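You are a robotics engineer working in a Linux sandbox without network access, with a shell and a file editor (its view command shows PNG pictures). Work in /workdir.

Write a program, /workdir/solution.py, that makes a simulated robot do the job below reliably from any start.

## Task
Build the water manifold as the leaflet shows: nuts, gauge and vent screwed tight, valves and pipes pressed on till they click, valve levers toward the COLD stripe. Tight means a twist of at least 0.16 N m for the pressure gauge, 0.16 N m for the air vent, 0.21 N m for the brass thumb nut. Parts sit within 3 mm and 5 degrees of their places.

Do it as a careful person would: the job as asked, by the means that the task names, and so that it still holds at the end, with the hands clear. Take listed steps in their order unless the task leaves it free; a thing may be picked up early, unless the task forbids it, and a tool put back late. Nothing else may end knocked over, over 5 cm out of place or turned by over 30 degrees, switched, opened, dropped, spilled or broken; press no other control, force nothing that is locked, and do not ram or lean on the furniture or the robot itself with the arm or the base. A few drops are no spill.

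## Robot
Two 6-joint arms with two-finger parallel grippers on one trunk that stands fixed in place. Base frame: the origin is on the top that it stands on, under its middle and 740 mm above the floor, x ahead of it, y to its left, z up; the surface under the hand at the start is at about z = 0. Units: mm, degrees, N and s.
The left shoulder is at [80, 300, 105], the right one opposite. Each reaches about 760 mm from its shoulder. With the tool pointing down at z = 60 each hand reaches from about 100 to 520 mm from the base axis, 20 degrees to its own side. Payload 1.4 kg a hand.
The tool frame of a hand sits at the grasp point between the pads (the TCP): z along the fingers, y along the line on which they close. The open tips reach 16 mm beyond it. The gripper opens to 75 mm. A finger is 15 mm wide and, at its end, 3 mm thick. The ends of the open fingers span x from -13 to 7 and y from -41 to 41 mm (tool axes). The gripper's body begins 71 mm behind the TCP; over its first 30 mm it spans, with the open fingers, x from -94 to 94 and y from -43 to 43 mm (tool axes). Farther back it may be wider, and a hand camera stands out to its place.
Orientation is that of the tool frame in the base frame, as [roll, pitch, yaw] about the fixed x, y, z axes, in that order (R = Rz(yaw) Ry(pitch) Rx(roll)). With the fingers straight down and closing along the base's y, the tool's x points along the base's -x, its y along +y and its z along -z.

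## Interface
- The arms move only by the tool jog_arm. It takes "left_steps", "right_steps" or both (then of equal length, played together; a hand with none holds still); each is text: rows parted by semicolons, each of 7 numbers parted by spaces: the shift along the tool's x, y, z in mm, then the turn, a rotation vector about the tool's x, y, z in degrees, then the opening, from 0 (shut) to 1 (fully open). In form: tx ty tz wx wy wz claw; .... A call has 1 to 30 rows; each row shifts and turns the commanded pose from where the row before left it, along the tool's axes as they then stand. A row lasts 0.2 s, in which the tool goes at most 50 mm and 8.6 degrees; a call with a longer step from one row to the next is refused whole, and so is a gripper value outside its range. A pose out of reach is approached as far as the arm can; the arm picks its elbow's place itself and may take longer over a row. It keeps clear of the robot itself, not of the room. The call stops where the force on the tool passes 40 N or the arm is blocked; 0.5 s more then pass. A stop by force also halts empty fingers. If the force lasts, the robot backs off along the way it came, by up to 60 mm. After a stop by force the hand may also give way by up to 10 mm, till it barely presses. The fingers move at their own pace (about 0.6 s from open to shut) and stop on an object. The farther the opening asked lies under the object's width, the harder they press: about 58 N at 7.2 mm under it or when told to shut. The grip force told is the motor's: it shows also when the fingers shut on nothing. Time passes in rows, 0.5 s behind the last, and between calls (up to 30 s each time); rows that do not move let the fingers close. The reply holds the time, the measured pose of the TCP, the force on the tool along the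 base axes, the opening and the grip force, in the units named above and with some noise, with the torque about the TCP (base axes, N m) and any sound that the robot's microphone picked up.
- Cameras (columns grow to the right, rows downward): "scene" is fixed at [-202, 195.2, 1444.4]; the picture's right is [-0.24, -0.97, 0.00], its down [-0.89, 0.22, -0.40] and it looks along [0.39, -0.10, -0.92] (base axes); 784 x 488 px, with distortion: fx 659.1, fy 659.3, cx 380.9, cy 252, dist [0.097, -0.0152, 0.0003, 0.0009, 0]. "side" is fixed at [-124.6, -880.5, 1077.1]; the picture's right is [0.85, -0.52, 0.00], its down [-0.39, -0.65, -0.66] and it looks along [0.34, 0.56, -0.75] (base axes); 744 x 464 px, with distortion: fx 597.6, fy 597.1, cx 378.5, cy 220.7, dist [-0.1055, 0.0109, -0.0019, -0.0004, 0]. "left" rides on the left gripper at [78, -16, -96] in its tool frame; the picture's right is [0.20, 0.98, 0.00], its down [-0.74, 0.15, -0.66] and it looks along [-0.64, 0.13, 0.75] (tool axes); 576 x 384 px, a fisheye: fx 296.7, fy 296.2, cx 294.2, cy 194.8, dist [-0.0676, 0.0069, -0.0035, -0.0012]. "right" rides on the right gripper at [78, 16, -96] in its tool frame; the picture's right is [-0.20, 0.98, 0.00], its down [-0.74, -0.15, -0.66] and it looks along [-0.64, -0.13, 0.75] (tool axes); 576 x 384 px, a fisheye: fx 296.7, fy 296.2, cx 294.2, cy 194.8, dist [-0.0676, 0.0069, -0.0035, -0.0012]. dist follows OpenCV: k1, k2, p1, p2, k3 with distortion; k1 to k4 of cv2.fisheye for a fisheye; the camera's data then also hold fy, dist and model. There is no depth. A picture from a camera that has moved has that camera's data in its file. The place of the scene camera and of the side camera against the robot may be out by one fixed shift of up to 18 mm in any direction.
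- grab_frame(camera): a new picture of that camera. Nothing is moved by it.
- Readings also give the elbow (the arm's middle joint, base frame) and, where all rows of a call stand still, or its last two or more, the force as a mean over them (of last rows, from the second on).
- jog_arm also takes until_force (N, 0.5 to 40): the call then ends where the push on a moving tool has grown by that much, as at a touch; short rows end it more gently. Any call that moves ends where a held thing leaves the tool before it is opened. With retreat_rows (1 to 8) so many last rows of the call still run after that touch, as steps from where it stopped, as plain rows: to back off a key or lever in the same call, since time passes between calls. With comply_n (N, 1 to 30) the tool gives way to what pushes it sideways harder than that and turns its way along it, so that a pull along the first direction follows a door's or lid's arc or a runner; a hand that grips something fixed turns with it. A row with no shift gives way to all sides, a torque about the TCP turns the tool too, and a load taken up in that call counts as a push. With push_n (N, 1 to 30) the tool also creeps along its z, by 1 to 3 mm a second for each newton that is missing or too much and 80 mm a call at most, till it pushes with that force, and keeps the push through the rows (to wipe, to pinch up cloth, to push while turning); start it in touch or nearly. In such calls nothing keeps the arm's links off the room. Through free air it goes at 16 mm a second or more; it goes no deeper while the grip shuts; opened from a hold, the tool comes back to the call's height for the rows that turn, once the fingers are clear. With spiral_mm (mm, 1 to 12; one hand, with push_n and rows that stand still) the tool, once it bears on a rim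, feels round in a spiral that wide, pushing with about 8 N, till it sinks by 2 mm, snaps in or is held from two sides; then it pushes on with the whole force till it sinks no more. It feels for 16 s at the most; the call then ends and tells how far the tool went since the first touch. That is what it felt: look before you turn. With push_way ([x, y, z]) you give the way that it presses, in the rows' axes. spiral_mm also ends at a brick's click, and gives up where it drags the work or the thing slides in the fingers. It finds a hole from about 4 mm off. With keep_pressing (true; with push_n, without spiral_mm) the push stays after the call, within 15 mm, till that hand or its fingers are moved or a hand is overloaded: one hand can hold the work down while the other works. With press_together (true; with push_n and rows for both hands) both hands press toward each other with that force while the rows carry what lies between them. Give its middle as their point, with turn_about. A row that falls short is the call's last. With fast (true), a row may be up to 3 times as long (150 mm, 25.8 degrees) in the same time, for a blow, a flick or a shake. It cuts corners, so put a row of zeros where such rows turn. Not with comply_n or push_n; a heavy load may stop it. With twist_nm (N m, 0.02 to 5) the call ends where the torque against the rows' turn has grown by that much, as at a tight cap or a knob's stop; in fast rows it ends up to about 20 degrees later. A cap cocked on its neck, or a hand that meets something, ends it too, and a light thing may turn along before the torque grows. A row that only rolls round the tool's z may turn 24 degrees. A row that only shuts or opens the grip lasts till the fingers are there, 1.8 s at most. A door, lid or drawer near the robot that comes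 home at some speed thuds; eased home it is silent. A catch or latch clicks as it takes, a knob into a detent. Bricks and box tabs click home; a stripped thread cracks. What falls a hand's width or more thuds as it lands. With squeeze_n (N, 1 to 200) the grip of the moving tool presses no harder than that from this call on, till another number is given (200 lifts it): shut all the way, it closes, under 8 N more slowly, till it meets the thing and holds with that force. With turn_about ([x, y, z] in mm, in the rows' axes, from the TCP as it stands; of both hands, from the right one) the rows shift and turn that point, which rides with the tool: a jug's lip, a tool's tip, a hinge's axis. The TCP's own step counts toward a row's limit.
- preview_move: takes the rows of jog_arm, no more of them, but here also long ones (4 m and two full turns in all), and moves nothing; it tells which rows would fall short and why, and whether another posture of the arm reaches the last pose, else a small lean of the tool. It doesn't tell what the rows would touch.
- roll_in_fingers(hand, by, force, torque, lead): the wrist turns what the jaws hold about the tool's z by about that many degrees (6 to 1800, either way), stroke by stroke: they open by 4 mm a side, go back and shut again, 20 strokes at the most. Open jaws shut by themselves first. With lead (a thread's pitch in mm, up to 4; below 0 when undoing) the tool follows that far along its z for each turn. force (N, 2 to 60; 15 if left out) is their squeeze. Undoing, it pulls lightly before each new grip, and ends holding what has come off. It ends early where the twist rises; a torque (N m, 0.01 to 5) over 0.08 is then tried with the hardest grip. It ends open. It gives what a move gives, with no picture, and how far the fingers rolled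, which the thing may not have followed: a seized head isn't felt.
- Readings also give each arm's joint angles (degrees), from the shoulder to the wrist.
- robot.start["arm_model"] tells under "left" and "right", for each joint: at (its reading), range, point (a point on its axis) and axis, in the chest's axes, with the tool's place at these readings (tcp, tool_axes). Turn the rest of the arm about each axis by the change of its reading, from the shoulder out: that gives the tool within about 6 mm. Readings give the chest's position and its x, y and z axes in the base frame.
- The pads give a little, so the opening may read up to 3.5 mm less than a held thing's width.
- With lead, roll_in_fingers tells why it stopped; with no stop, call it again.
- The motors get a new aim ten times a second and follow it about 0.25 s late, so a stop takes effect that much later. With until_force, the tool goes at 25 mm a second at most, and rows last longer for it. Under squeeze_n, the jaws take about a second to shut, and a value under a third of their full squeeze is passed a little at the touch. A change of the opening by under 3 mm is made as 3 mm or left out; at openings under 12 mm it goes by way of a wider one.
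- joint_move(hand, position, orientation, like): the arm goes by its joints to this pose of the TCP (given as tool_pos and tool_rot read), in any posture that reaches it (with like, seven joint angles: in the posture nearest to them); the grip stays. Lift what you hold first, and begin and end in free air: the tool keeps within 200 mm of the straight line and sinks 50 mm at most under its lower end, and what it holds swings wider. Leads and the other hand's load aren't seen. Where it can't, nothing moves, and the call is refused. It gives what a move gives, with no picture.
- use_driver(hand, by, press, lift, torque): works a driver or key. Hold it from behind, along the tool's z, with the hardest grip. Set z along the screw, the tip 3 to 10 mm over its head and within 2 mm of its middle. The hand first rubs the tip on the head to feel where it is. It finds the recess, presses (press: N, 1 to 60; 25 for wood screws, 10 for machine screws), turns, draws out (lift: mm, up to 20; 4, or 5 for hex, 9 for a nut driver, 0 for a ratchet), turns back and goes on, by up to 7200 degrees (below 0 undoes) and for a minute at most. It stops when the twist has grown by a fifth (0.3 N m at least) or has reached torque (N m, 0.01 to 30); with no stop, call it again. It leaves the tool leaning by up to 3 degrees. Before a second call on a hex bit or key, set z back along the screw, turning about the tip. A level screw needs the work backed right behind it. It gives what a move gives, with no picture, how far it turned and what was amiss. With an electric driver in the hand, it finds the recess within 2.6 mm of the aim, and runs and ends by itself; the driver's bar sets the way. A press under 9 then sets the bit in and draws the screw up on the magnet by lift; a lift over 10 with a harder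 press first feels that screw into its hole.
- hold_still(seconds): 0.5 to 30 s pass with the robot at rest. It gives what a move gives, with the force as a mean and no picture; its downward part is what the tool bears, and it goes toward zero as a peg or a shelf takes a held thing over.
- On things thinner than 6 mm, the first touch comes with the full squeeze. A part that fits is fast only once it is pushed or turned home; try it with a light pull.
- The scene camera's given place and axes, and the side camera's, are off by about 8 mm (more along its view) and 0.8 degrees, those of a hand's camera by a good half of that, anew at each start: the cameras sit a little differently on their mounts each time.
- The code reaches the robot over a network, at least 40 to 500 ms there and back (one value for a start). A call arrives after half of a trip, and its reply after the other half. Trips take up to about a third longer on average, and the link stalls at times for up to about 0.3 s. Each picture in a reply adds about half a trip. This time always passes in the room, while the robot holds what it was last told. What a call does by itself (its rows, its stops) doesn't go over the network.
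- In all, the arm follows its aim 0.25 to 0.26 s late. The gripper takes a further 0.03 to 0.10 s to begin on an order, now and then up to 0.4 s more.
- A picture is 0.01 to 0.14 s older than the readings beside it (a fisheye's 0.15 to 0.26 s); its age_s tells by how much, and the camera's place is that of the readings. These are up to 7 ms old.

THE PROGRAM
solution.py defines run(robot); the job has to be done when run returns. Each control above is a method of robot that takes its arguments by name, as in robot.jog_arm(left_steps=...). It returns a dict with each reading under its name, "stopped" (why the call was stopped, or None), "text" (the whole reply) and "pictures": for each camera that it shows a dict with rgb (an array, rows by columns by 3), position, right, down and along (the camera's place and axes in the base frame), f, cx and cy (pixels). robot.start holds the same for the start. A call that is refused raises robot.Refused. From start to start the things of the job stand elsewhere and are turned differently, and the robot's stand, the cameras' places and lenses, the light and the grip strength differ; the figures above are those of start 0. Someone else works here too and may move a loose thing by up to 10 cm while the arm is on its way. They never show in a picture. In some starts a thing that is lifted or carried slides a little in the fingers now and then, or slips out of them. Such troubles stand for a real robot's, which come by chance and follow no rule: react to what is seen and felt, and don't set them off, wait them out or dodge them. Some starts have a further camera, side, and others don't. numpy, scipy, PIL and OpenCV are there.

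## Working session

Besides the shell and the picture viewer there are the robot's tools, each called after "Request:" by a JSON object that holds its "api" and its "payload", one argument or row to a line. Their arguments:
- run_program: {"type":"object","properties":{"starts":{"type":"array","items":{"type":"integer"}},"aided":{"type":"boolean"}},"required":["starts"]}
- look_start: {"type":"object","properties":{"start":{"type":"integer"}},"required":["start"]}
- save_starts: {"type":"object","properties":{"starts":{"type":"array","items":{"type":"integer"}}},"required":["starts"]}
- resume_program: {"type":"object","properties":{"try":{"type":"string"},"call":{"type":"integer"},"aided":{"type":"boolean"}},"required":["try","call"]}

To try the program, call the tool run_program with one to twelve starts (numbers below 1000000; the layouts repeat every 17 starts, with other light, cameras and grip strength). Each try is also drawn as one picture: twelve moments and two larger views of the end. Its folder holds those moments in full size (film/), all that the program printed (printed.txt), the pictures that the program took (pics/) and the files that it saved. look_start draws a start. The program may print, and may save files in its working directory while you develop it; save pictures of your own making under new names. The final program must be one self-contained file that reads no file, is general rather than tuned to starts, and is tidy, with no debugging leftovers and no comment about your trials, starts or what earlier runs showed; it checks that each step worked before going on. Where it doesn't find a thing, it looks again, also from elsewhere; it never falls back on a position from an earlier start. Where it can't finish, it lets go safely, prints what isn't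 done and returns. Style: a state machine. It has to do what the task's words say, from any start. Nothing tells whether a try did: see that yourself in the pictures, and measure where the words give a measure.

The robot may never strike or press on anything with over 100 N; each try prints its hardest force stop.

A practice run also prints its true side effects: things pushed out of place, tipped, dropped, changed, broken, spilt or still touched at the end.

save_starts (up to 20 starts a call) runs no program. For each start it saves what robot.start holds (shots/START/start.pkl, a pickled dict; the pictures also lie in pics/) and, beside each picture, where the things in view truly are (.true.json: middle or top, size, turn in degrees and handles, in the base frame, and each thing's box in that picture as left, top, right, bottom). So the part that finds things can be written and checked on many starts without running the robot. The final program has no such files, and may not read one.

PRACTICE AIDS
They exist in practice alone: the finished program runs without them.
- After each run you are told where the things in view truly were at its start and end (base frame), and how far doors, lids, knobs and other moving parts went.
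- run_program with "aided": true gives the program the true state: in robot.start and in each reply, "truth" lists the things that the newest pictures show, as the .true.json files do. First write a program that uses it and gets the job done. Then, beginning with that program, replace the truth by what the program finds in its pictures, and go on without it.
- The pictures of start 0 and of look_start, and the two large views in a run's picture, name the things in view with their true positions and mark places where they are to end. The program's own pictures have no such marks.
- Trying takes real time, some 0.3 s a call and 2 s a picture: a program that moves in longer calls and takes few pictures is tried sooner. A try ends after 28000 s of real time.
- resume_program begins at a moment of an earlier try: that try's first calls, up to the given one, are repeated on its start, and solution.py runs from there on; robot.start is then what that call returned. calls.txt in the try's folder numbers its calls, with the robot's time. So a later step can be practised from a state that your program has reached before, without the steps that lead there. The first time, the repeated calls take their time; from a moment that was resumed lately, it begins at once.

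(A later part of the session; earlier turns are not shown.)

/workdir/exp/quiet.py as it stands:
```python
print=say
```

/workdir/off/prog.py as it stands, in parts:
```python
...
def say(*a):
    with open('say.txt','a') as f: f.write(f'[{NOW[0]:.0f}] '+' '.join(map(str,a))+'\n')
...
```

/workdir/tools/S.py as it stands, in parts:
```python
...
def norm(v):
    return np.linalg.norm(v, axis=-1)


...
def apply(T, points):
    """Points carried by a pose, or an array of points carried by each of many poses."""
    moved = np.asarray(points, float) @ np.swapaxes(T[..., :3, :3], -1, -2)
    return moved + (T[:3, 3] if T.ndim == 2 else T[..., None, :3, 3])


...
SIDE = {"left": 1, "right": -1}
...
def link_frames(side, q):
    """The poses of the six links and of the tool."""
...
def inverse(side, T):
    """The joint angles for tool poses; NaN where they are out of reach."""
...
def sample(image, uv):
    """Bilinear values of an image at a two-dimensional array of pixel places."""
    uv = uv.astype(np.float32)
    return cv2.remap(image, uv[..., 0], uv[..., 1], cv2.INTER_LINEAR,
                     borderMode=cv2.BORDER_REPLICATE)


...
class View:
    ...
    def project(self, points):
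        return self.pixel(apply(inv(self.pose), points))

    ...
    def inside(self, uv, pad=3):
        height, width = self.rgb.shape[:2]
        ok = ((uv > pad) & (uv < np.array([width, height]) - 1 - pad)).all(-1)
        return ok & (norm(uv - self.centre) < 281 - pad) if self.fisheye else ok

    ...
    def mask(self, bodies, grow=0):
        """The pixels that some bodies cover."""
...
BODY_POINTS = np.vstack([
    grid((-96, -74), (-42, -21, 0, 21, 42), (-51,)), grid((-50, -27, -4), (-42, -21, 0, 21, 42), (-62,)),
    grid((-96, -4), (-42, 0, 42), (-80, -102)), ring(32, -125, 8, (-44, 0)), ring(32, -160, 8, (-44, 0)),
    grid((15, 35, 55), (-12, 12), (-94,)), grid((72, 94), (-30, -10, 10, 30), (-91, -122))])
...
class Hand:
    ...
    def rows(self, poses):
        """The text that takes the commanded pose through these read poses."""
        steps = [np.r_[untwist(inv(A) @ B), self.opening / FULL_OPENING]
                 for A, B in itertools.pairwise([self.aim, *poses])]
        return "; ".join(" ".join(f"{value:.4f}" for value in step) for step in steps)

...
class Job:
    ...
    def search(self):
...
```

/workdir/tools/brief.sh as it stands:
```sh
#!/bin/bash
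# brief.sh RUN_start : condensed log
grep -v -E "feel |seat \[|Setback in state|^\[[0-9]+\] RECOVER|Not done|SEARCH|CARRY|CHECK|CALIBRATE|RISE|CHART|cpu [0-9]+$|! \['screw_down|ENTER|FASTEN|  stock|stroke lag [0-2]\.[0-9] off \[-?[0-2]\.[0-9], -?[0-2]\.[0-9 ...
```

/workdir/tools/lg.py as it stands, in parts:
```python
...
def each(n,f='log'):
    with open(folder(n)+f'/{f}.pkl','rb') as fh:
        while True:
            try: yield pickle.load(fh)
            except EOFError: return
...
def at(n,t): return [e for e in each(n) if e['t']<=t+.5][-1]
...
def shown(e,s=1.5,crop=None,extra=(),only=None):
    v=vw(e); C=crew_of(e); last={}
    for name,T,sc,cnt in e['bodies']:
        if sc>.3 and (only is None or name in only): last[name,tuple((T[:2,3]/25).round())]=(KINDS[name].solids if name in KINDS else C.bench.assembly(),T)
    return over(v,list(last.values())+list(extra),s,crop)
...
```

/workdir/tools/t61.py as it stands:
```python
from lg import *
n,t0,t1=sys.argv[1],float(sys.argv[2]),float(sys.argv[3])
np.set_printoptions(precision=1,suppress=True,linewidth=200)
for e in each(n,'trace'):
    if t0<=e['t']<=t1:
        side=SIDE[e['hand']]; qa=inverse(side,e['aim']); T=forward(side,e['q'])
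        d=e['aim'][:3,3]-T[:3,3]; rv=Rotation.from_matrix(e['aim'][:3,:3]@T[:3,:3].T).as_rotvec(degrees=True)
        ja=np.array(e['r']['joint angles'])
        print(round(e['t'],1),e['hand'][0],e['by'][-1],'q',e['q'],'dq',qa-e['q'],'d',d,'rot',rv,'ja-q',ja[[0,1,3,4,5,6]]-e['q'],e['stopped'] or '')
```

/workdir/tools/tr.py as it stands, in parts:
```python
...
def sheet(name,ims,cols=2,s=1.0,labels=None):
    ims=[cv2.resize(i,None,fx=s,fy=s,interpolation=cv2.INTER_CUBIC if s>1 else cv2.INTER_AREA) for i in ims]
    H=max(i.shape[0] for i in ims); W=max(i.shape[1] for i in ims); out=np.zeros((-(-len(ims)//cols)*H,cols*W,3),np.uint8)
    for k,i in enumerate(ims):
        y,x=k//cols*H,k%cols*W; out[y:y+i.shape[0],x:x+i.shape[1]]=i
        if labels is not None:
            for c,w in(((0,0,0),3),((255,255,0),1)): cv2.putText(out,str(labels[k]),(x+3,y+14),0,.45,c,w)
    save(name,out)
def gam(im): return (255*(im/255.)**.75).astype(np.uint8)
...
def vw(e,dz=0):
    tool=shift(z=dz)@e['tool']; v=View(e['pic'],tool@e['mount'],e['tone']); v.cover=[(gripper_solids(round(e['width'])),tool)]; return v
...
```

```bash
cd /workdir/tools && python t61.py 016_start88 1640 1672;  python t61.py 016_start88 1680 1698; tools=1; cd ..; tools/brief.sh 016_start93 170 | awk -F'[][]' '($2>195 && $2<250) || ($2>795 && $2<830)' | grep -v "stroke lag"; cd tools; python t61.py 016_start93 800 813
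```

```text
1644.2 r follow q [-56.7  62.8  20.7  53.2  91.2  -3.6] dq [ 0.2  1.3 -1.6  1.   0.3 -0.6] d [ 0.4  0.4 -5.6] rot [0.2 0.9 0.4] ja-q [-0.  -0.5  1.  -0.7 -0.1  0. ] 
1647.0 r settle q [-55.1  59.7  36.4  40.3  92.5  -2.8] dq [0.1 0.8 0.7 0.1 0.4 0.6] d [ -1.1   3.1 -13.8] rot [ 1.4  0.8 -0.5] ja-q [ 0.  -0.   0.   0.1  0.  -0. ] 
1649.7 r settle q [-55.1  60.1  37.7  40.5  92.6  -2.6] dq [ 0.1  0.6 -0.4  0.1  0.2  0.5] d [ 1.   0.3 -3.9] rot [ 0.3  0.1 -0.4] ja-q [ 0.   0.1 -0.1  0.1 -0.   0.1] 
1651.1 r glide q [-55.1  66.5  27.3  46.3  92.7  -2.5] dq [ 0.1  1.8 -2.5  2.   0.1  0.4] d [-0.4  2.3 -7.3] rot [ 1.1  0.6 -0.2] ja-q [ 0.  -0.1  0.1 -0.1 -0.  -0. ] 
1652.4 r relax q [-55.2  67.3  27.5  46.6  92.6  -2.5] dq [ 0.1 -0.9 -0.2 -0.4  0.1  0. ] d [ 2.1 -2.1 11.1] rot [-1.2 -0.7 -0. ] ja-q [-0.  -0.2  0.5 -0.3 -0.  -0. ] 
1653.4 r set_opening q [-55.2  67.3  27.6  46.6  92.6  -2.5] dq [ 0.1 -0.8 -0.3 -0.3  0.1  0. ] d [ 2.2 -2.1 11.1] rot [-1.2 -0.7 -0. ] ja-q [-0.  -0.2  0.4 -0.3  0.1  0. ] 
1655.5 r glide q [-55.1  61.5  35.5  41.6  92.7  -2.5] dq [ 0.  -1.9  1.6 -1.2  0.   0. ] d [ 0.5 -0.6 12.2] rot [-1.2 -0.8 -0. ] ja-q [ 0.  -0.1  0.1 -0.1 -0.  -0. ] 
1660.7 r follow q [-41.4  62.4  29.9  32.7 107.8  10.5] dq [ 0.2  1.3 -2.   1.6  0.4  0.2] d [ 0.9  1.7 -4.7] rot [ 0.5  0.6 -0.2] ja-q [ 0.1  0.1 -0.2  0.2  0.1  0. ] 
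1663.6 r settle q [-39.   69.3  25.3  34.8 111.2  13.6] dq [ 0.1  0.6  0.1 -0.1  0.2  0.5] d [ 0.6  1.  -6.7] rot [ 0.4  0.1 -0.3] ja-q [-0.  -0.4  0.8 -0.4 -0.   0. ] 
1665.1 r glide q [-39.   68.7  31.7  29.2 111.2  13.7] dq [ 0.1 -1.4  1.1 -0.4  0.2  0.3] d [0.2 0.7 8.8] rot [-0.4 -0.6 -0.2] ja-q [-0.  -0.   0.  -0.   0.1  0. ] 
1666.7 r set_opening q [-38.9  68.1  31.7  29.6 111.5  13.7] dq [ 0.  -0.7  1.1 -0.8 -0.1  0.2] d [0.8 0.4 2.4] rot [-0.2 -0.5 -0. ] ja-q [ 0.   0.1 -0.3  0.2  0.  -0. ] 
1668.0 r relax q [-39.   68.3  30.3  30.2 111.5  13.7] dq [ 0.1 -0.2  1.4 -0.6  0.   0. ] d [-0.6  1.8 -5.5] rot [0.4 0.4 0.1] ja-q [ 0.   0.  -0.1  0.1  0.   0. ] 
1669.6 r set_opening q [-39.   68.6  29.5  30.7 111.5  13.7] dq [ 0.1 -0.6  2.2 -1.1  0.   0. ] d [-0.9  2.  -6.4] rot [0.4 0.4 0.1] ja-q [ 0.  -0.1  0.1 -0.   0.   0. ] 
1671.3 r glide q [-39.   69.5  24.1  35.7 110.9  13.7] dq [ 0.1  0.3  0.3 -0.2 -0.2  0. ] d [ 0.7  1.1 -5.4] rot [0.4 0.2 0.2] ja-q [-0.   0.4 -0.9  0.5  0.1  0. ] 
1684.4 r follow q [-56.5  50.5  50.1  29.   91.1  -3.8] dq [ 0.3 -0.6 -0.6  0.1  0.1 -0.4] d [ 3.   0.3 10. ] rot [-1.1 -0.3  0.4] ja-q [ 0.   0.  -0.1  0.1 -0.1 -0. ] 
1688.9 r follow q [-60.3  51.6  45.5  35.   71.6 -25.5] dq [-0.3  0.8 -0.8  0.9 -0.5 -0.7] d [-2.1 -0.6 -5.2] rot [0.6 0.5 0.5] ja-q [ 0. -0. -0. -0.  0. -0.] 
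1691.8 r settle q [-58.7  54.   49.7  31.8  74.8 -22.2] dq [ 0.1  0.9  0.5 -0.3  0.2  0.4] d [  0.4   2.  -11.6] rot [ 1.   0.5 -0.2] ja-q [-0.   0.  -0.1  0.2  0.1 -0. ] 
1693.5 r glide q [-58.6  54.8  54.1  27.   74.9 -22.2] dq [ 0.1  0.7  0.7 -0.6  0.1  0.3] d [  0.4   2.  -10.2] rot [ 0.8  0.3 -0.2] ja-q [-0.1 -0.1  0.1 -0.1 -0.  -0. ] 
1695.2 r set_opening q [-58.6  54.8  54.2  26.7  74.9 -21.9] dq [ 0.1  0.7  0.5 -0.3  0.1  0.1] d [-0.1  1.9 -9.4] rot [ 0.7  0.4 -0. ] ja-q [ 0.  -0.   0.1  0.  -0.   0. ] 
1696.9 r glide q [-58.7  54.3  49.1  32.5  74.5 -22.2] dq [ 0.2 -0.9 -0.2 -0.8 -0.3 -0.4] d [ 4.5 -1.9 13. ] rot [-1.7 -1.   0.7] ja-q [ 0.  -0.   0.1 -0.1 -0.1  0. ] 
[196] peck [0,-2,19] tilt 1 F [0,1,1]
[201] peck [0,-1,16] tilt 1 F [1,-1,1]
[202] laid False [-0,-0,14]
[211] peck [0,-2,16] tilt 1 F [0,-0,0]
[212] laid False [0,-0,15]
[220] peck [0,-1,15] tilt 1 F [0,-2,2]
[221] laid False [0,-0,14]
[223] ## Setback the blue bar does not go onto its seat 
[232] peck [-0,1,11] tilt 5 F [-0,0,-2]
[234] laid True [0,0,1]
[238] placed? fit 0.68 n343 share 0.29 vis 0.51 [-0,0,0,-0,0,-0] turned 0 fast True
[238] truth blue banded manifold bar [7,-37,41] 0 0 [14,68] 
[238] INSPECT 0:red bar ([293,244,27],0.65)
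[241] PICK 0:red bar ([293,245,27],0.65)
[241] route left grip 10 tilt 0 finish 0 onward 0
[800] placed? fit 0.72 n59 share 0.90 vis 1.00 [0,-0,0,-0,0,0] turned 2207 fast True
[800] truth brass thumb nut [-128,0,61] 104 0 [54,68] 
[800] PICK 7:gauge ([546,-367,17],0.75)
[800] route right grip 12 tilt 0 finish 6 onward 6
[812] anchor False
[812] ## Setback the right hand does not come to rest where it should 
[812] INSPECT 7:gauge ([545,-366,18],0.76)
[814] PICK 7:gauge ([545,-366,18],0.76)
[814] route right grip 12 tilt 0 finish 6 onward 6
800.5 r glide q [  72.   -12.2  123.1   68.8   90.3 -103.3] dq [ 0.1 -0.2 -1.1  0.8  0.   0.4] d [0.2 1.5 5.3] rot [ 0.4 -0.2 -0.3] ja-q [ 0.1 -0.   0.  -0.   0.1  0.1] 
805.9 r follow q [  -3.1   49.4   40.4   86.8   89.3 -110.3] dq [-0.9 -0.3  1.8 -0.8 -0.4 -0.3] d [-3.  -6.5 -5.8] rot [ 0.4  0.6 -0.6] ja-q [-0.  -0.1  0.1  0.  -0.1 -0. ] 
808.3 r settle q [  -1.6   52.4   43.7   84.3   91.3 -105.6] dq [-0.3 -0.1  2.  -1.1  0.5  0.4] d [-3.3 -3.7 -7.6] rot [-0.5  0.8 -0.7] ja-q [ 0.   0.  -0.1  0.1 -0.1  0. ] 
810.7 r settle q [  -1.8   51.9   44.8   83.6   91.3 -106. ] dq [-0.2  0.   1.8 -0.8  0.6  0.9] d [-4.2 -3.5 -7.7] rot [-0.5  1.  -1.1] ja-q [-0.1 -0.  -0.   0.1 -0.1  0. ] 
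811.6 r anchor q [  -1.9   51.8   45.    83.5   91.1 -106. ] dq [ 0.1  0.1 -0.1  0.1  0.1 -0. ] d [-0.   0.3 -0. ] rot [-0.1  0.1  0.1] ja-q [ 0.   0.1 -0.2  0.1 -0.   0. ] 
```

```bash
cd /workdir && b(){ echo "=== $1"; tools/brief.sh 016_start$1 170 | awk -F'[][]' "$2" | grep -v -E "exert|anchor|peck"; }; b 94 '($2>800 && $2<850) || ($2>1205 && $2<1275) || ($2>1425 && $2<1520)'; b 90 '($2>1350 && $2<1625)'; b 95 '($2>1480 && $2<1510) || ($2>1835 && $2<1900)'; grep -E "^\[(59[0-9]|60[0-9]|61[0-9]|62[0-9])\]" runs/016_start89/say.txt | cut -c1-150
```

```text
=== 94
[817] ## Setback the fingers did not get hold of the gauge 
[817] INSPECT 7:gauge ([636,-103,18],0.0)
[822] ## Setback the gauge is not made out 
[822] INSPECT 7:gauge ([636,-103,18],0.0)
[833] PICK 7:gauge ([636,-102,18],0.6)
[833] route right grip 20 tilt 40 finish 40 onward 21
[849] #69 took q0.76 [637,-103,18] width 38.5 F [-2,-0,-1]
[849] stop at [480,90,0]
[1206] stroke lag 55.6 off [1,-0,0] w 28.3 turned 1083 M -0.01 {0.4} TW4
[1211] stroke lag 55.7 off [0,0,-0] w 28.3 turned 1084 M -0.02 {0.4} TW4
[1215] stroke lag 55.7 off [0,-0,-0] w 28.3 turned 1084 M -0.05 {0.4} TW4
[1219] placed? fit 0.75 n102 share 0.77 vis 1.00 [-0,-0,1,-0,-0,0] turned 1085 fast True
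[1219] truth air vent [82,36,76] 111 0 [48,103] 
[1219] PICK 10:red valve ([166,-188,10],0.81)
[1219] route right grip 161 tilt 35 finish 999 onward 26
[1226] ## Setback the right arm would meet the robot 
[1226] INSPECT 10:red valve ([166,-188,10],0.81)
[1230] PICK 10:red valve ([167,-186,11],0.81)
[1230] route right grip 134 tilt 45 finish 999 onward 26
[1240] ## Setback the right arm would meet the robot 
[1240] PICK 10:red valve ([408,155,11],0.84)
[1240] route left grip 129 tilt 0 finish 999 onward 46
[1258] #95 took q0.84 [408,156,12] width 37.1 F [-0,1,-2]
[1258] stop at [464,245,12]
[1268] PICK 10:red valve ([445,265,11],0.45)
[1268] route left grip 135 tilt 50 finish 999 onward 23
[1433] PICK 8:red valve ([165,-186,11],0.81)
[1433] route right grip 134 tilt 45 finish 999 onward 25
[1442] ## Setback the right arm would meet the robot 
[1442] INSPECT 8:red valve ([165,-186,11],0.81)
[1450] PICK 8:red valve ([166,-187,11],0.81)
[1450] route right grip 162 tilt 30 finish 999 onward 26
[1456] ## Setback the right arm would meet the robot 
[1456] INSPECT 8:red valve ([167,-187,12],0.86)
[1459] PICK 8:red valve ([168,-186,12],0.86)
[1459] route right grip 134 tilt 45 finish 999 onward 25
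[1471] ## Setback the right arm would meet the robot 
[1471] INSPECT 8:red valve ([165,-186,11],0.86)
[1478] PICK 8:red valve ([166,-185,11],0.86)
[1478] route right grip 162 tilt 30 finish 999 onward 26
[1486] ## Setback the right arm would meet the robot 
[1486] INSPECT 8:red valve ([167,-186,12],0.86)
[1493] PICK 8:red valve ([166,-186,12],0.86)
[1493] route right grip 129 tilt 0 finish 999 onward 46
[1504] #124 took q0.86 [165,-186,11] width 37.1 F [-1,1,-2]
[1504] stop at [304,-164,12]
[1514] PICK 8:red valve ([276,-156,11],0.45)
[1514] route left grip 135 tilt 50 finish 999 onward 23
=== 90
[1357] #105 took q0.78 [282,-195,12] width 55.7 F [0,0,-2]
[1357] stop at [288,-10,12]
[1359] ! ['go_above','go','follow'] stopped in row 4 (right hand): the held thing left the tool
[1359] ## Setback the right arm did not get there: stopped in row 4 (right hand): the held thing left the tool 
[1366] PICK 13:blue valve ([285,-293,10],0.62)
[1366] route left grip 135 tilt 50 finish 999 onward 22
[1385] #108 took q0.62 [286,-294,13] width 37.4 F [-0,6,-1]
[1385] stop at [250,50,0]
[1387] ## Setback the left arm did not get there: it is out of reach 
[1388] stop at [210,130,0]
[1388] ## Setback the left arm would meet the robot 
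[1391] stop at [260,-10,0]
[1409] PICK 13:blue valve ([260,-4,28],0.45)
[1409] route left grip 3 tilt 0 finish 2 onward 2
[1420] #113 took q0.59 [262,-4,28] width 24.1 F [0,0,-2]
[1435] pressed True [-1,-0,0]
[1439] placed? fit 0.53 n99 share 0.66 vis 1.00 [0,-0,-0,-0,-0,-0] turned 0 fast True
[1439] truth blue shutoff valve [27,-44,76] 0 0 [48,104] 
[1439] PICK 11:blue valve ([288,-198,11],0.75)
[1439] route right grip 194 tilt 0 finish 999 onward 44
[1457] #117 took q0.77 [287,-199,12] width 55.7 F [0,-0,-2]
[1457] stop at [175,-104,12]
[1468] PICK 11:blue valve ([196,-86,11],0.45)
[1468] route right grip 162 tilt 30 finish 999 onward 23
[1482] ## Setback the fingers did not get hold of the blue valve 
[1482] PICK 11:blue valve ([318,-116,10],0.82)
[1482] route right grip 164 tilt 0 finish 999 onward 43
[1498] #121 took q0.82 [319,-117,12] width 37.4 F [0,-1,-2]
[1498] stop at [284,-14,12]
[1508] PICK 11:blue valve ([256,-4,11],0.45)
[1508] route right grip 161 tilt 35 finish 999 onward 22
[1520] #124 took q0.79 [255,-3,12] width 37.1 F [1,-0,-2]
[1520] stop at [210,130,0]
[1534] PICK 11:blue valve ([207,137,28],0.45)
[1534] route left grip 3 tilt 0 finish 1 onward 1
[1550] #127 took q0.62 [207,138,29] width 24.1 F [0,0,-2]
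[1563] pressed True [-0,0,1]
[1567] placed? fit 0.53 n97 share 0.68 vis 1.00 [-0,-0,1,0,-0,0] turned 0 fast True
[1567] truth blue shutoff valve [-84,-43,76] 1 0 [48,104] 
[1567] INSPECT 12:blue valve ([196,-85,11],0.74)
[1577] PICK 12:blue valve ([196,-85,11],0.74)
[1577] route right grip 162 tilt 30 finish 999 onward 23
[1594] ## Setback the fingers did not get hold of the blue valve 
[1594] INSPECT 12:blue valve ([196,-85,12],0.0)
[1598] PICK 12:blue valve ([195,-84,12],0.74)
[1598] route left grip 161 tilt 35 finish 999 onward 23
[1617] #134 took q0.74 [196,-86,12] width 37.1 F [0,-0,-2]
[1617] stop at [250,60,0]
=== 95
[1492] ## Setback the right arm would meet the robot 
[1492] INSPECT 13:blue valve ([56,-144,11],0.76)
[1496] PICK 13:blue valve ([54,-143,11],0.78)
[1496] route right grip 168 tilt 15 finish 999 onward 47
[1838] placed? fit 0.87 n67 share 0.85 vis 1.00 [-0,-0,-0,0,-0,-0] turned 0 fast True
[1838] truth red pipe tail [-279,-64,48] 159 0 [8,88] 
[1838] PICK 16:red pipe ([438,-157,48],0.76)
[1838] route right grip 9 tilt 30 finish 8 onward 8
[1853] #169 took q0.81 [438,-156,48] width 14.5 F [0,-1,-2]
[1858] ## Setback the right arm does not reach 
[1861] ## Setback the right arm does not reach 
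[1863] stop at [190,-70,0]
[1875] PICK 16:red pipe ([188,-70,40],0.45)
[1875] route left grip 7 tilt 10 finish 2 onward 2
[1891] #176 took q0.96 [187,-71,39] width 14.5 F [0,0,-1]
[593]    stroke lag 1.7 off [-0.0, -0.5, -4.1] w 25.0 turned 1629 M 0.04 {'twist_nm': 0.3} 
[604]    stroke lag 1.2 off [16.1, 2.6, -2.8] w 0.0 turned 1832 M 0.06 {'twist_nm': 0.3} 
[608]   ## Setback the nut is not between the fingers 
[608] Setback in state FASTEN: the nut is not between the fingers
[608] RECOVER 4:nut 
[608] FASTEN 4:nut 
[608]    strokes left tilt 0 span 205.0
[618]    #58 seat [('assembly', 0.61, 792)] [0.4, -0.1, 0.7, 0.3, 0.0, 0.1]
```

```bash
cd /workdir/tools && cat > t72.py <<'E'
from lg import *
R,t0,t1=sys.argv[1],float(sys.argv[2]),float(sys.argv[3])
for t in each(R,'trace'):
    if t0<=t['t']<=t1: print(round(t['t'],1),t['hand'][0],t['by'][-1],t['q'].round(),'dq',(inverse(SIDE[t['hand']],t['aim'])-t['q']).round(1),t['tool'][:3,3].round(1),t['tool'][:3,2],t['opening'],t['r']['wrist_force'],t['r']['grip_width'],' '.join(t['text'])[:200])
E
python t72.py 016_start89 586 609; echo; python t72.py 016_start90 1472 1483; echo; python t72.py 016_start90 1384 1389; echo; python t72.py 016_start94 806 818
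```

```text
592.7 l sweep [ 23.   8. 109.  67.  92. -76.] dq [-0.3 -0.7 -0.3  0.8 -0.3 -1.9] [327.3 233.5  72. ] [ 0.    0.01 -1.  ] 0 [1.0, -0.5, 0.1] 25.0 
597.3 l sweep [  6.   1. 116.  67.  97. 112.] dq [ 0.4  0.5 -0.5 -0.5 -6.1 -0.6] [325.6 251.3  71.8] [ 0.01  0.11 -0.99] 48 [0.3, 6.3, 2.7] 48.0 
604.1 l sweep [ 23.   8. 109.  64.  94. -76.] dq [-0.1 -1.3  0.3  3.5 -3.1 -1.2] [343.3 236.5  72.6] [ 0.06  0.03 -1.  ] 0 [4.3, 1.4, -0.7] 0.0 
605.2 l relax [ 23.   8. 109.  63.  95. -76.] dq [-0.2 -0.  -0.   0.6 -0.5 -0.5] [345.3 235.9  72.7] [ 0.07  0.04 -1.  ] 0 [1.6, 1.3, 1.1] 0.0 
606.5 l set_opening [ 23.   8. 109.  58.  96. -76.] dq [-0.3  0.1  0.4  5.3 -1.5 -0.2] [365.6 229.9  76.8] [ 0.16  0.02 -0.99] 48 [2.5, 0.3, 1.3] 48.0 
608.3 l glide [ 23.   8. 106.  68.  95. -76.] dq [-0.4 -1.1 -0.7  1.2 -0.8 -0.3] [344.2 235.3  90.3] [ 0.07  0.04 -1.  ] 48 [0.6, 0.5, -1.5] 48.2 

1475.2 r follow [49. 30. 88. 83. 77. 15.] dq [-0.4  0.9 -0.5  0.4 -0.3  0.5] [212.3 -73.2  70.2] [-0.42 -0.17 -0.89] 75 [-3.4, -3.4, -0.1] 74.8 
1477.6 r settle [50. 33. 91. 81. 79. 18.] dq [ 0.3  0.9  0.2 -0.2  0.4  0.3] [204.2 -79.5  48.8] [-0.43 -0.25 -0.87] 58 [-0.3, 0.0, 0.8] 57.7 
1479.0 r glide [50. 35. 93. 77. 79. 18.] dq [ 0.2  1.3  0.7 -1.1  0.4  0.2] [204.3 -79.2  27.3] [-0.43 -0.25 -0.87] 58 [1.4, 0.7, 2.4] 57.7 the right forearm leant on something, up to 6 N
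1480.0 r relax [50. 35. 93. 77. 79. 18.] dq [ 0.   0.1 -0.1 -0.1 -0.   0. ] [204.1 -79.6  28. ] [-0.43 -0.25 -0.87] 58 [0.0, -1.1, -0.3] 57.7 the right forearm leant on something, up to 6 N
1480.8 r set_opening [50. 35. 93. 77. 79. 18.] dq [ 0.   0.1 -0.  -0.1 -0.   0. ] [204.1 -79.5  28. ] [-0.43 -0.25 -0.87] 58 [0.5, 0.0, 0.2] 57.7 
1482.4 r glide [50. 34. 91. 81. 79. 18.] dq [ 0.  -0.6 -0.7  0.7 -0.   0. ] [204.4 -79.   46.5] [-0.43 -0.25 -0.87] 58 [-0.3, -0.6, -2.0] 57.7 

1384.7 l glide [ 79.  60.  39.  37. 124.  37.] dq [ 0.2  0.4 -1.6  0.6  0.5 -0.2] [ 272.6 -288.8   44.8] [ 0.66 -0.39 -0.64] 0 [-0.6, 6.1, -1.9] 37.4 
1385.9 l follow [ 79.  60.  39.  37. 124.  37.] dq [   3.7  -50.8   74.5   15.6    2.7 -113. ] [ 272.9 -288.6   54.5] [ 0.67 -0.39 -0.63] 0 [1.7, -8.4, -0.1] 37.4 left hand out of reach, approached as far as the arm can: row 2 (row 2: the arm would meet the other arm; short by 21.0 mm and 2.0 degrees)
1386.8 l anchor [ 79.  59.  40.  37. 124.  37.] dq [ 0.2  0.1 -1.   0.2  0.2 -0.1] [ 272.  -286.7   49.8] [ 0.66 -0.39 -0.64] 0 [-0.6, 2.9, -1.8] 37.4 
1388.0 l recover [ 79.  60.  39.  38. 124.  37.] dq [ 0.1 -0.1 -0.7 -0.1  0.2 -0.1] [ 272.  -286.4   49.3] [ 0.66 -0.38 -0.64] 0 [-0.7, 4.4, -1.0] 37.4 

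809.9 r follow [18. 54. 39. 46. 91.  2.] dq [ 0.5  0.6 -0.6  0.4  0.4  0.6] [ 635.1 -112.9  101.8] [ 0.67  0.18 -0.72] 75 [-7.4, -2.9, -1.2] 74.9 
812.0 r settle [19. 58. 40. 44. 92.  3.] dq [ 0.4  0.3  0.9 -0.5  0.3  0.4] [ 631.9 -106.1   56.3] [ 0.62  0.17 -0.77] 60 [-2.3, -1.1, 0.5] 59.8 
813.5 r glide [19. 57. 46. 38. 92.  3.] dq [ 0.2  0.   0.9 -0.8  0.3  0.3] [ 632.2 -105.9   39.1] [ 0.63  0.17 -0.76] 60 [6.8, 1.6, 1.5] 59.8 
814.4 r relax [19. 57. 46. 38. 92.  3.] dq [ 0.1 -0.1  0.  -0.   0.1  0.1] [ 632.  -105.8   38.3] [ 0.63  0.17 -0.76] 60 [1.2, 0.4, -0.1] 59.8 
815.2 r set_opening [19. 57. 46. 38. 92.  3.] dq [ 0.1 -0.1 -0.  -0.   0.1  0.1] [ 631.9 -105.9   38.4] [ 0.63  0.17 -0.76] 60 [2.6, 0.5, 0.2] 59.8 
816.6 r glide [19. 58. 41. 43. 92.  3.] dq [ 0.2  0.3 -1.3  0.9  0.2  0.1] [ 630.5 -106.    50. ] [ 0.61  0.17 -0.77] 60 [-3.2, -0.5, -0.4] 59.8 
```

```bash
cd /workdir/tools && python - <<'E'
from lg import *
import re,collections
for n in range(85,97):
    R=f'016_start{n}'
    for t in each(R,'trace'):
        for l in t['text']:
            if not re.search('torque grew|heard: snap$|held thing left',l): print(n,round(t['t']),t['by'][-2:],l[:150])
print()
for n in range(85,97):
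    cur=None; rows=[]
    for l in open(f'/workdir/runs/016_start{n}/say.txt'):
        m=re.search(r'FASTEN (\d+)',l)
        if m: rows.append([int(m.group(1))])
        m=re.search(r'stroke lag \S+ off \[(\S+), (\S+), (\S+)\]',l)
        if m and rows and 'twist' in l: rows[-1].append(float(m.group(3)))
    for r in rows:
        if r[0] in (4,5): print(n,r[0],' '.join(f'{x:.1f}' for x in r[1:]))
e=at('016_start90',1476); t=[t for t in each('016_start90','trace') if abs(t['t']-1479)<.1][0]
P=apply(t['tool'],BODY_POINTS); print(P[np.argsort(P[:,2])[:8]].round())
print([(x['name'],x['centre']) for x in e['truth'] if norm(np.array(x['centre'][:2])-[230,-70])<200]); print([(k,T[:3,3].round()) for k,T,q,h in e['loose']])
sheet('a',[shown(e,1.2),shown(at('016_start90',1577),1.2)],2)
E
```

```text
88 434 ['take', 'settle'] right hand out of reach, approached as far as the arm can: row 4 (row 4: the arm would meet the other arm; short by 7.0 mm and 1.0 degrees)
88 463 ['take', 'settle'] right hand out of reach, approached as far as the arm can: row 4 (row 4: the arm would meet the other arm; short by 4.0 mm and 0.0 degrees)
88 500 ['take', 'settle'] right hand out of reach, approached as far as the arm can: row 5 (row 5: the arm would meet the other arm; short by 9.0 mm and 1.0 degrees)
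90 1386 ['go', 'follow'] left hand out of reach, approached as far as the arm can: row 2 (row 2: the arm would meet the other arm; short by 21.0 mm and 2.0 degrees)
90 1479 ['take', 'glide'] the right forearm leant on something, up to 6 N
90 1480 ['withdraw', 'relax'] the right forearm leant on something, up to 6 N
90 1590 ['take', 'glide'] the right forearm leant on something, up to 6 N
90 1592 ['withdraw', 'relax'] the right forearm leant on something, up to 6 N

85 4 -0.9 -1.6 -1.1 -1.2 -1.6 -1.8 -1.6 -1.6 -1.4 -1.2 -0.3 -0.9 -0.6 -1.3
85 5 -1.8 -2.6 -3.3 -3.3 -3.0 -2.5 -3.0 -3.1 -3.0 -2.7 -1.4 -1.1 -1.5
86 4 -0.7 0.3 1.1 1.1 1.6 1.2 2.3 2.3 3.5 3.8 4.0 0.9 0.4 0.5
86 5 0.1 -2.4 -3.0 -2.5 -2.6 -2.5 -3.2 -3.1 -2.9 -3.4 -1.7 -2.3 -2.7 -1.9 -3.0 -2.7
87 4 0.1 -1.0 -0.5 -1.1 -1.2 -0.8 -1.1 -0.5 -1.2 -0.0 0.3 -1.5 -1.4 -1.3
87 5 -1.9 -1.9 -1.6 -2.6 -2.2 -2.8 -2.2 -2.5 -2.8 -2.5 -2.6 -2.4 -2.2 -2.4
88 4 -0.2 -5.0 -5.0 -5.2 -3.9 -5.5 -5.1 -3.9 -4.8 -3.7 -2.7 -4.2 -5.4 -5.0
88 5 0.2 -0.7 -0.7 -1.0 -1.0 -1.5 -1.3 -1.6 -1.3 -1.7 -1.9 -1.9 -1.7 -0.3 -1.3 -2.4 -1.3 -1.1 -1.9 -1.2 -1.9 -1.8 -1.6 -0.8 -1.1 -1.8 -1.6 -1.4 -0.9 -1.8 -0.7 -1.1 -0.6 -0.6 -1.2 -1.0 -0.4 -0.9 -0.2
89 4 -1.4 -2.1 -2.8 -3.6 -3.3 -3.9 -4.1 -4.1 -2.8
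89 4 -2.4 -2.2 2.2 2.9 3.5 3.2 2.8 3.2 3.1
89 5 -0.4 -2.6 -3.8 -1.8 -2.9 -2.7 -2.7 -2.5 -1.9 -3.2 -1.8 -2.0 -3.2 -2.9 -2.5
90 5 1.6 -2.5 -1.5 -0.7 -2.3 -3.9 1.1 -2.0 -4.2 -1.5 -3.5 -2.7 -3.8 -5.4 -4.7 -2.0 0.6
90 4 -0.4 -0.3 -0.1 -0.2 -0.5 0.0 0.2 -0.1 -0.0 -0.2 1.2 0.1 -0.3 0.6
91 4 -1.6 -1.6 -0.8 -1.7 -1.3 -1.0 -0.5 0.0 -0.4 -0.2 1.0 -1.0 -0.4 -1.0
91 5 -2.8 -3.3 -2.9 -4.1 -2.8 -3.2 -3.0 -3.0 -2.1 -1.7 -0.8 -2.5 -3.5 -2.2
92 4 1.1 -4.1 -3.9 -3.4 -3.5 -2.9 -3.4 -2.0 -3.1 -2.2 -2.2 -1.7 -2.2 -2.9 -2.8
92 5 -1.7 -0.5 -0.4 0.2 -0.1 0.8 0.6 1.0 1.3 1.8 2.3 2.5 0.2 0.4 -0.1
93 5 -1.1 0.5 1.0 0.3 0.2 1.2 -0.0 0.2 1.3 1.0 1.4 -0.7 0.4 -0.5
93 4 -1.3 -1.0 -1.5 -1.4 -1.7 -1.5 -2.5 -2.7 -3.3 -2.6 -1.1 -1.9 -1.4 -0.7 -0.7 -0.4
94 5 -0.6 -3.0 -1.0 -2.5 -2.7 -2.5 -2.4 -2.4 -2.7 -2.4 -0.8 -0.4 -0.6 -0.1
94 4 -2.5 -5.1 -5.5 -5.5 -4.0 -4.9 -2.1 -3.4 -3.2 -3.1 -1.8 -1.4 -1.7 -1.4 -4.2 -1.9 2.2
95 5 -3.5 -1.0 -0.7 -0.6 -0.3 -0.4 -0.9 -0.1 -0.3 0.0 0.1 -0.4 0.2 -0.3
95 4 -2.3 -2.9 -3.1 -3.3 -2.9 -2.7 -2.7 -2.1 -2.7 -1.8 -1.4 -1.0 -0.9 -1.1
96 5 0.7 1.7 1.2 0.7 1.2 1.0 1.6 1.6 0.8 2.1 0.9 0.2 1.7 1.5 0.5 0.8 -0.2 1.5
96 4 0.4 0.8 1.1 0.4 -0.1 -0.3 -0.3 -1.0 -1.5 -0.3 -0.8 0.3 0.2 0.5
[[319. -61.  24.]
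 [309. -43.  24.]
 [298. -25.  24.]
 [288.  -7.  24.]
 [277.  11.  24.]
 [303. -71.  35.]
 [292. -53.  35.]
 [282. -34.  35.]]
[('pressure gauge', [380.0, 26.0, 66.0]), ('blue shutoff valve', [319.0, -116.0, 11.0]), ('blue shutoff valve', [351.0, 74.0, 76.0]), ('blue shutoff valve', [195.0, -84.0, 11.0])]
[('blue valve', array([ 345., -127.,   12.])), ('red pipe', array([ 438., -145.,    8.])), ('red pipe', array([ 438., -200.,    8.])), ('red pipe', array([ 439., -255.,    8.])), ('blue pipe', array([ 390., -145.,    8.])), ('blue pipe', array([ 390., -200.,    8.])), ('blue pipe', array([ 391., -255.,    8.])), ('blue valve', array([ 175., -105.,   13.]))]
```

View /workdir/v/a.png

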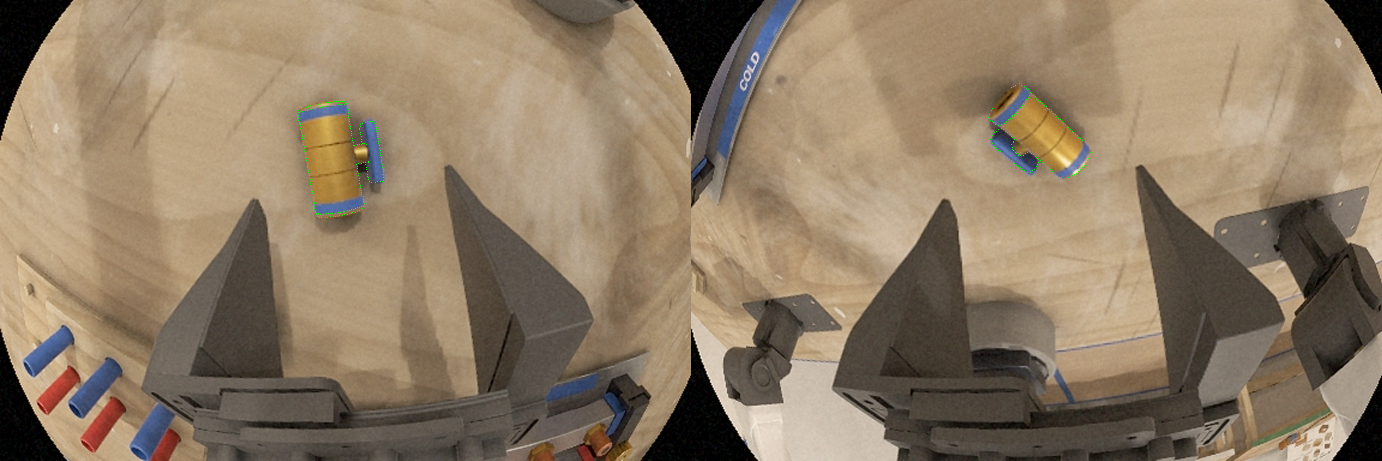

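```bash
cd /workdir; grep -E "stroke lag" runs/016_start88/say.txt | awk -F'[][]' '$2>730 && $2<1100' | sed -E 's/stopped in row ([0-9]+).*/TW\1/; s/ +/ /g' | cut -c1-120; grep "truth" runs/016_start88/say.txt | head -12 | cut -c1-140
```

```text
[734] stroke lag 0.7 off [-0.0, -1.3, -3.9] w 26.9 turned 1634 M 0.05 {'twist_nm': 0.3} 
[746] stroke lag 0.8 off [-0.1, 0.8, -4.8] w 25.2 turned 1838 M 0.04 {'twist_nm': 0.3} 
[756] stroke lag 1.7 off [2.6, 0.3, -3.7] w 26.9 turned 2042 M 0.2 {'twist_nm': 0.3} 
[767] stroke lag 27.6 off [1.1, 2.0, -2.7] w 24.8 turned 2163 M -0.07 {'twist_nm': 0.36} TW17
[773] stroke lag 54.6 off [0.7, 1.4, -4.2] w 26.6 turned 2192 M -0.05 {'twist_nm': 0.36} TW4
[779] stroke lag 47.1 off [0.7, 1.9, -5.4] w 26.9 turned 2193 M 0.01 {'twist_nm': 0.36} TW7
[784] stroke lag 47.9 off [0.8, 1.5, -5.0] w 26.6 turned 2202 M -0.17 {'twist_nm': 0.36} TW7
[862] stroke lag 1.2 off [-0.9, 0.6, -1.2] w 26.2 turned 0 M 0.09 {} 
[880] stroke lag 1.3 off [-0.0, 0.4, 0.2] w 26.6 turned 65 M 0.03 {'twist_nm': 0.3} 
[887] stroke lag 1.4 off [0.1, 1.2, -0.7] w 25.2 turned 124 M 0.03 {'twist_nm': 0.3} 
[893] stroke lag 1.0 off [-0.0, 1.9, -0.7] w 26.6 turned 182 M 0.1 {'twist_nm': 0.3} 
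[900] stroke lag 1.0 off [0.4, 1.7, -1.0] w 26.9 turned 241 M 0.03 {'twist_nm': 0.3} 
[906] stroke lag 0.9 off [0.4, 1.0, -1.0] w 25.2 turned 300 M 0.07 {'twist_nm': 0.3} 
[912] stroke lag 1.1 off [0.6, 2.0, -1.5] w 26.2 turned 360 M 0.11 {'twist_nm': 0.3} 
[919] stroke lag 0.9 off [0.4, 1.5, -1.3] w 26.9 turned 418 M 0.06 {'twist_nm': 0.3} 
[925] stroke lag 0.8 off [0.3, 1.8, -1.6] w 25.2 turned 478 M 0.05 {'twist_nm': 0.3} 
[932] stroke lag 1.2 off [0.4, 1.1, -1.3] w 26.2 turned 537 M 0.05 {'twist_nm': 0.3} 
[938] stroke lag 1.0 off [0.2, 1.0, -1.7] w 26.9 turned 596 M -0.02 {'twist_nm': 0.3} 
[945] stroke lag 1.0 off [0.2, 1.1, -1.9] w 25.2 turned 655 M 0.07 {'twist_nm': 0.3} 
[952] stroke lag 1.0 off [0.2, 1.0, -1.9] w 25.9 turned 714 M -0.06 {'twist_nm': 0.3} 
[958] stroke lag 1.1 off [0.1, 1.2, -1.7] w 26.9 turned 773 M 0.09 {'twist_nm': 0.3} 
[965] stroke lag 1.4 off [0.1, 0.6, -0.3] w 25.2 turned 832 M 0.05 {'twist_nm': 0.3} 
[971] stroke lag 1.2 off [0.6, 2.4, -1.3] w 25.9 turned 890 M 0.1 {'twist_nm': 0.3} 
[978] stroke lag 1.6 off [0.1, 1.9, -2.4] w 26.9 turned 949 M 0.06 {'twist_nm': 0.3} 
[984] stroke lag 1.5 off [0.1, 2.1, -1.3] w 25.5 turned 1007 M 0.07 {'twist_nm': 0.3} 
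[990] stroke lag 1.7 off [0.2, 2.2, -1.1] w 25.2 turned 1066 M 0.07 {'twist_nm': 0.3} 
[997] stroke lag 1.5 off [-0.2, 1.5, -1.9] w 26.9 turned 1124 M 0.05 {'twist_nm': 0.3} 
[1003] stroke lag 1.7 off [-0.0, 0.9, -1.2] w 26.6 turned 1183 M 0.03 {'twist_nm': 0.3} 
[1010] stroke lag 1.4 off [-0.0, 1.5, -1.9] w 25.2 turned 1241 M 0.1 {'twist_nm': 0.3} 
[1016] stroke lag 1.4 off [0.2, 0.9, -1.8] w 26.6 turned 1300 M -0.02 {'twist_nm': 0.3} 
[1022] stroke lag 2.0 off [0.1, 1.7, -1.6] w 26.9 turned 1358 M 0.08 {'twist_nm': 0.3} 
[1029] stroke lag 1.9 off [0.4, 1.0, -0.8] w 25.2 turned 1416 M 0.04 {'twist_nm': 0.3} 
[1036] stroke lag 1.8 off [0.4, 2.3, -1.1] w 26.2 turned 1474 M 0.09 {'twist_nm': 0.3} 
[1042] stroke lag 2.1 off [-0.2, 1.2, -1.8] w 26.9 turned 1533 M 0.04 {'twist_nm': 0.3} 
[1048] stroke lag 1.8 off [0.2, 1.1, -1.6] w 25.2 turned 1591 M 0.05 {'twist_nm': 0.3} 
[1055] stroke lag 1.9 off [0.5, 2.6, -1.4] w 25.2 turned 1649 M 0.1 {'twist_nm': 0.3} 
[1061] stroke lag 2.0 off [0.0, 1.4, -0.9] w 26.9 turned 1707 M 0.02 {'twist_nm': 0.3} 
[1068] stroke lag 2.1 off [0.0, 1.0, -1.8] w 26.6 turned 1765 M 0.09 {'twist_nm': 0.3} 
[1074] stroke lag 2.1 off [0.1, 0.7, -0.7] w 25.2 turned 1823 M 0.08 {'twist_nm': 0.3} 
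[1080] stroke lag 2.4 off [0.2, 1.6, -1.1] w 26.6 turned 1881 M 0.07 {'twist_nm': 0.3} 
[1087] stroke lag 1.9 off [0.4, 1.5, -0.6] w 26.9 turned 1938 M 0.05 {'twist_nm': 0.3} 
[1094] stroke lag 1.9 off [0.0, 0.7, -0.6] w 25.2 turned 1996 M 0.06 {'twist_nm': 0.3} 
[227]    truth red banded manifold bar [9.4, 37.2, 41.0] 0 0 [14.0, 68.0] plate [320.0, -328.0] 179.0
[306]    truth blue banded manifold bar [9.7, -37.8, 41.0] 0 0 [14.0, 68.0] plate [320.0, -328.0] 179.0
[384]    truth clamp bar [-129.0, -0.3, 48.0] -180 0 [42.0, 54.0] plate [320.0, -328.0] 179.0
[584]    truth clamp bar [128.0, -0.8, 48.0] 0 0 [42.0, 54.0] plate [320.0, -328.0] 179.0
[627]    truth brass thumb nut [-128.0, -0.2, 68.0] 12 0 [61.0, 75.0] plate [320.0, -328.0] 179.0
[789]    truth brass thumb nut [-128.0, -0.2, 61.0] -169 0 [54.0, 68.0] plate [320.0, -328.0] 179.0
[866]    truth brass thumb nut [128.0, 0.2, 68.0] -104 0 [61.0, 75.0] plate [320.0, -328.0] 179.0
[1134]    truth brass thumb nut [128.0, -0.8, 61.0] -68 0 [54.0, 68.0] plate [321.0, -327.0] 179.0
[1179]    truth pressure gauge [84.7, -37.5, 71.0] -97 0 [53.0, 88.0] plate [321.0, -327.0] 179.0
[1288]    truth pressure gauge [84.7, -37.5, 66.0] -12 0 [48.0, 83.0] plate [321.0, -327.0] 179.0
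[1398]    truth air vent [85.4, 37.5, 80.0] 110 0 [52.0, 107.0] plate [321.0, -327.0] 179.0
[1511]    truth air vent [85.4, 37.5, 76.0] -46 0 [48.0, 103.0] plate [321.0, -327.0] 179.0
```

```bash
cd /workdir/tools && python - <<'E'
from lg import *
R='016_start90'
t=[t for t in each(R,'trace') if abs(t['t']-1479)<.1][0]
F=link_frames(-1,t['q']); print([f[:3,3].round() for f in F])
P=apply(t['tool'],BODY_POINTS); low=P[np.argsort(P[:,2])[:10]]
ims=[]
for e in each(R):
    if e['t']<1300 or e['t']>1640: continue
    v=vw(e); uv=v.project(low*[1,1,0])
    if v.inside(uv,30).all() and not sample(v.mask(v.cover,3).astype(np.uint8),uv[None]).any():
        im=gam(v.rgb).copy()
        for p in uv: cv2.circle(im,tuple(p.round().astype(int).tolist()),2,(0,255,0),-1)
        ims.append((e['t'],im))
print([round(t) for t,_ in ims])
ims=ims[::max(1,len(ims)//4)][:4]
sheet('a',[i for _,i in ims],2,labels=[round(t) for t,_ in ims])
E
```

```text
[array([  60., -300.,  105.]), array([  73., -285.,  105.]), array([ 170., -169.,  321.]), array([317.,   8., 218.]), array([297., -16., 151.]), array([297., -16., 151.]), array([194., -69.,  23.])]
[1314, 1321, 1414, 1461, 1475, 1544, 1587, 1598, 1637]
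```

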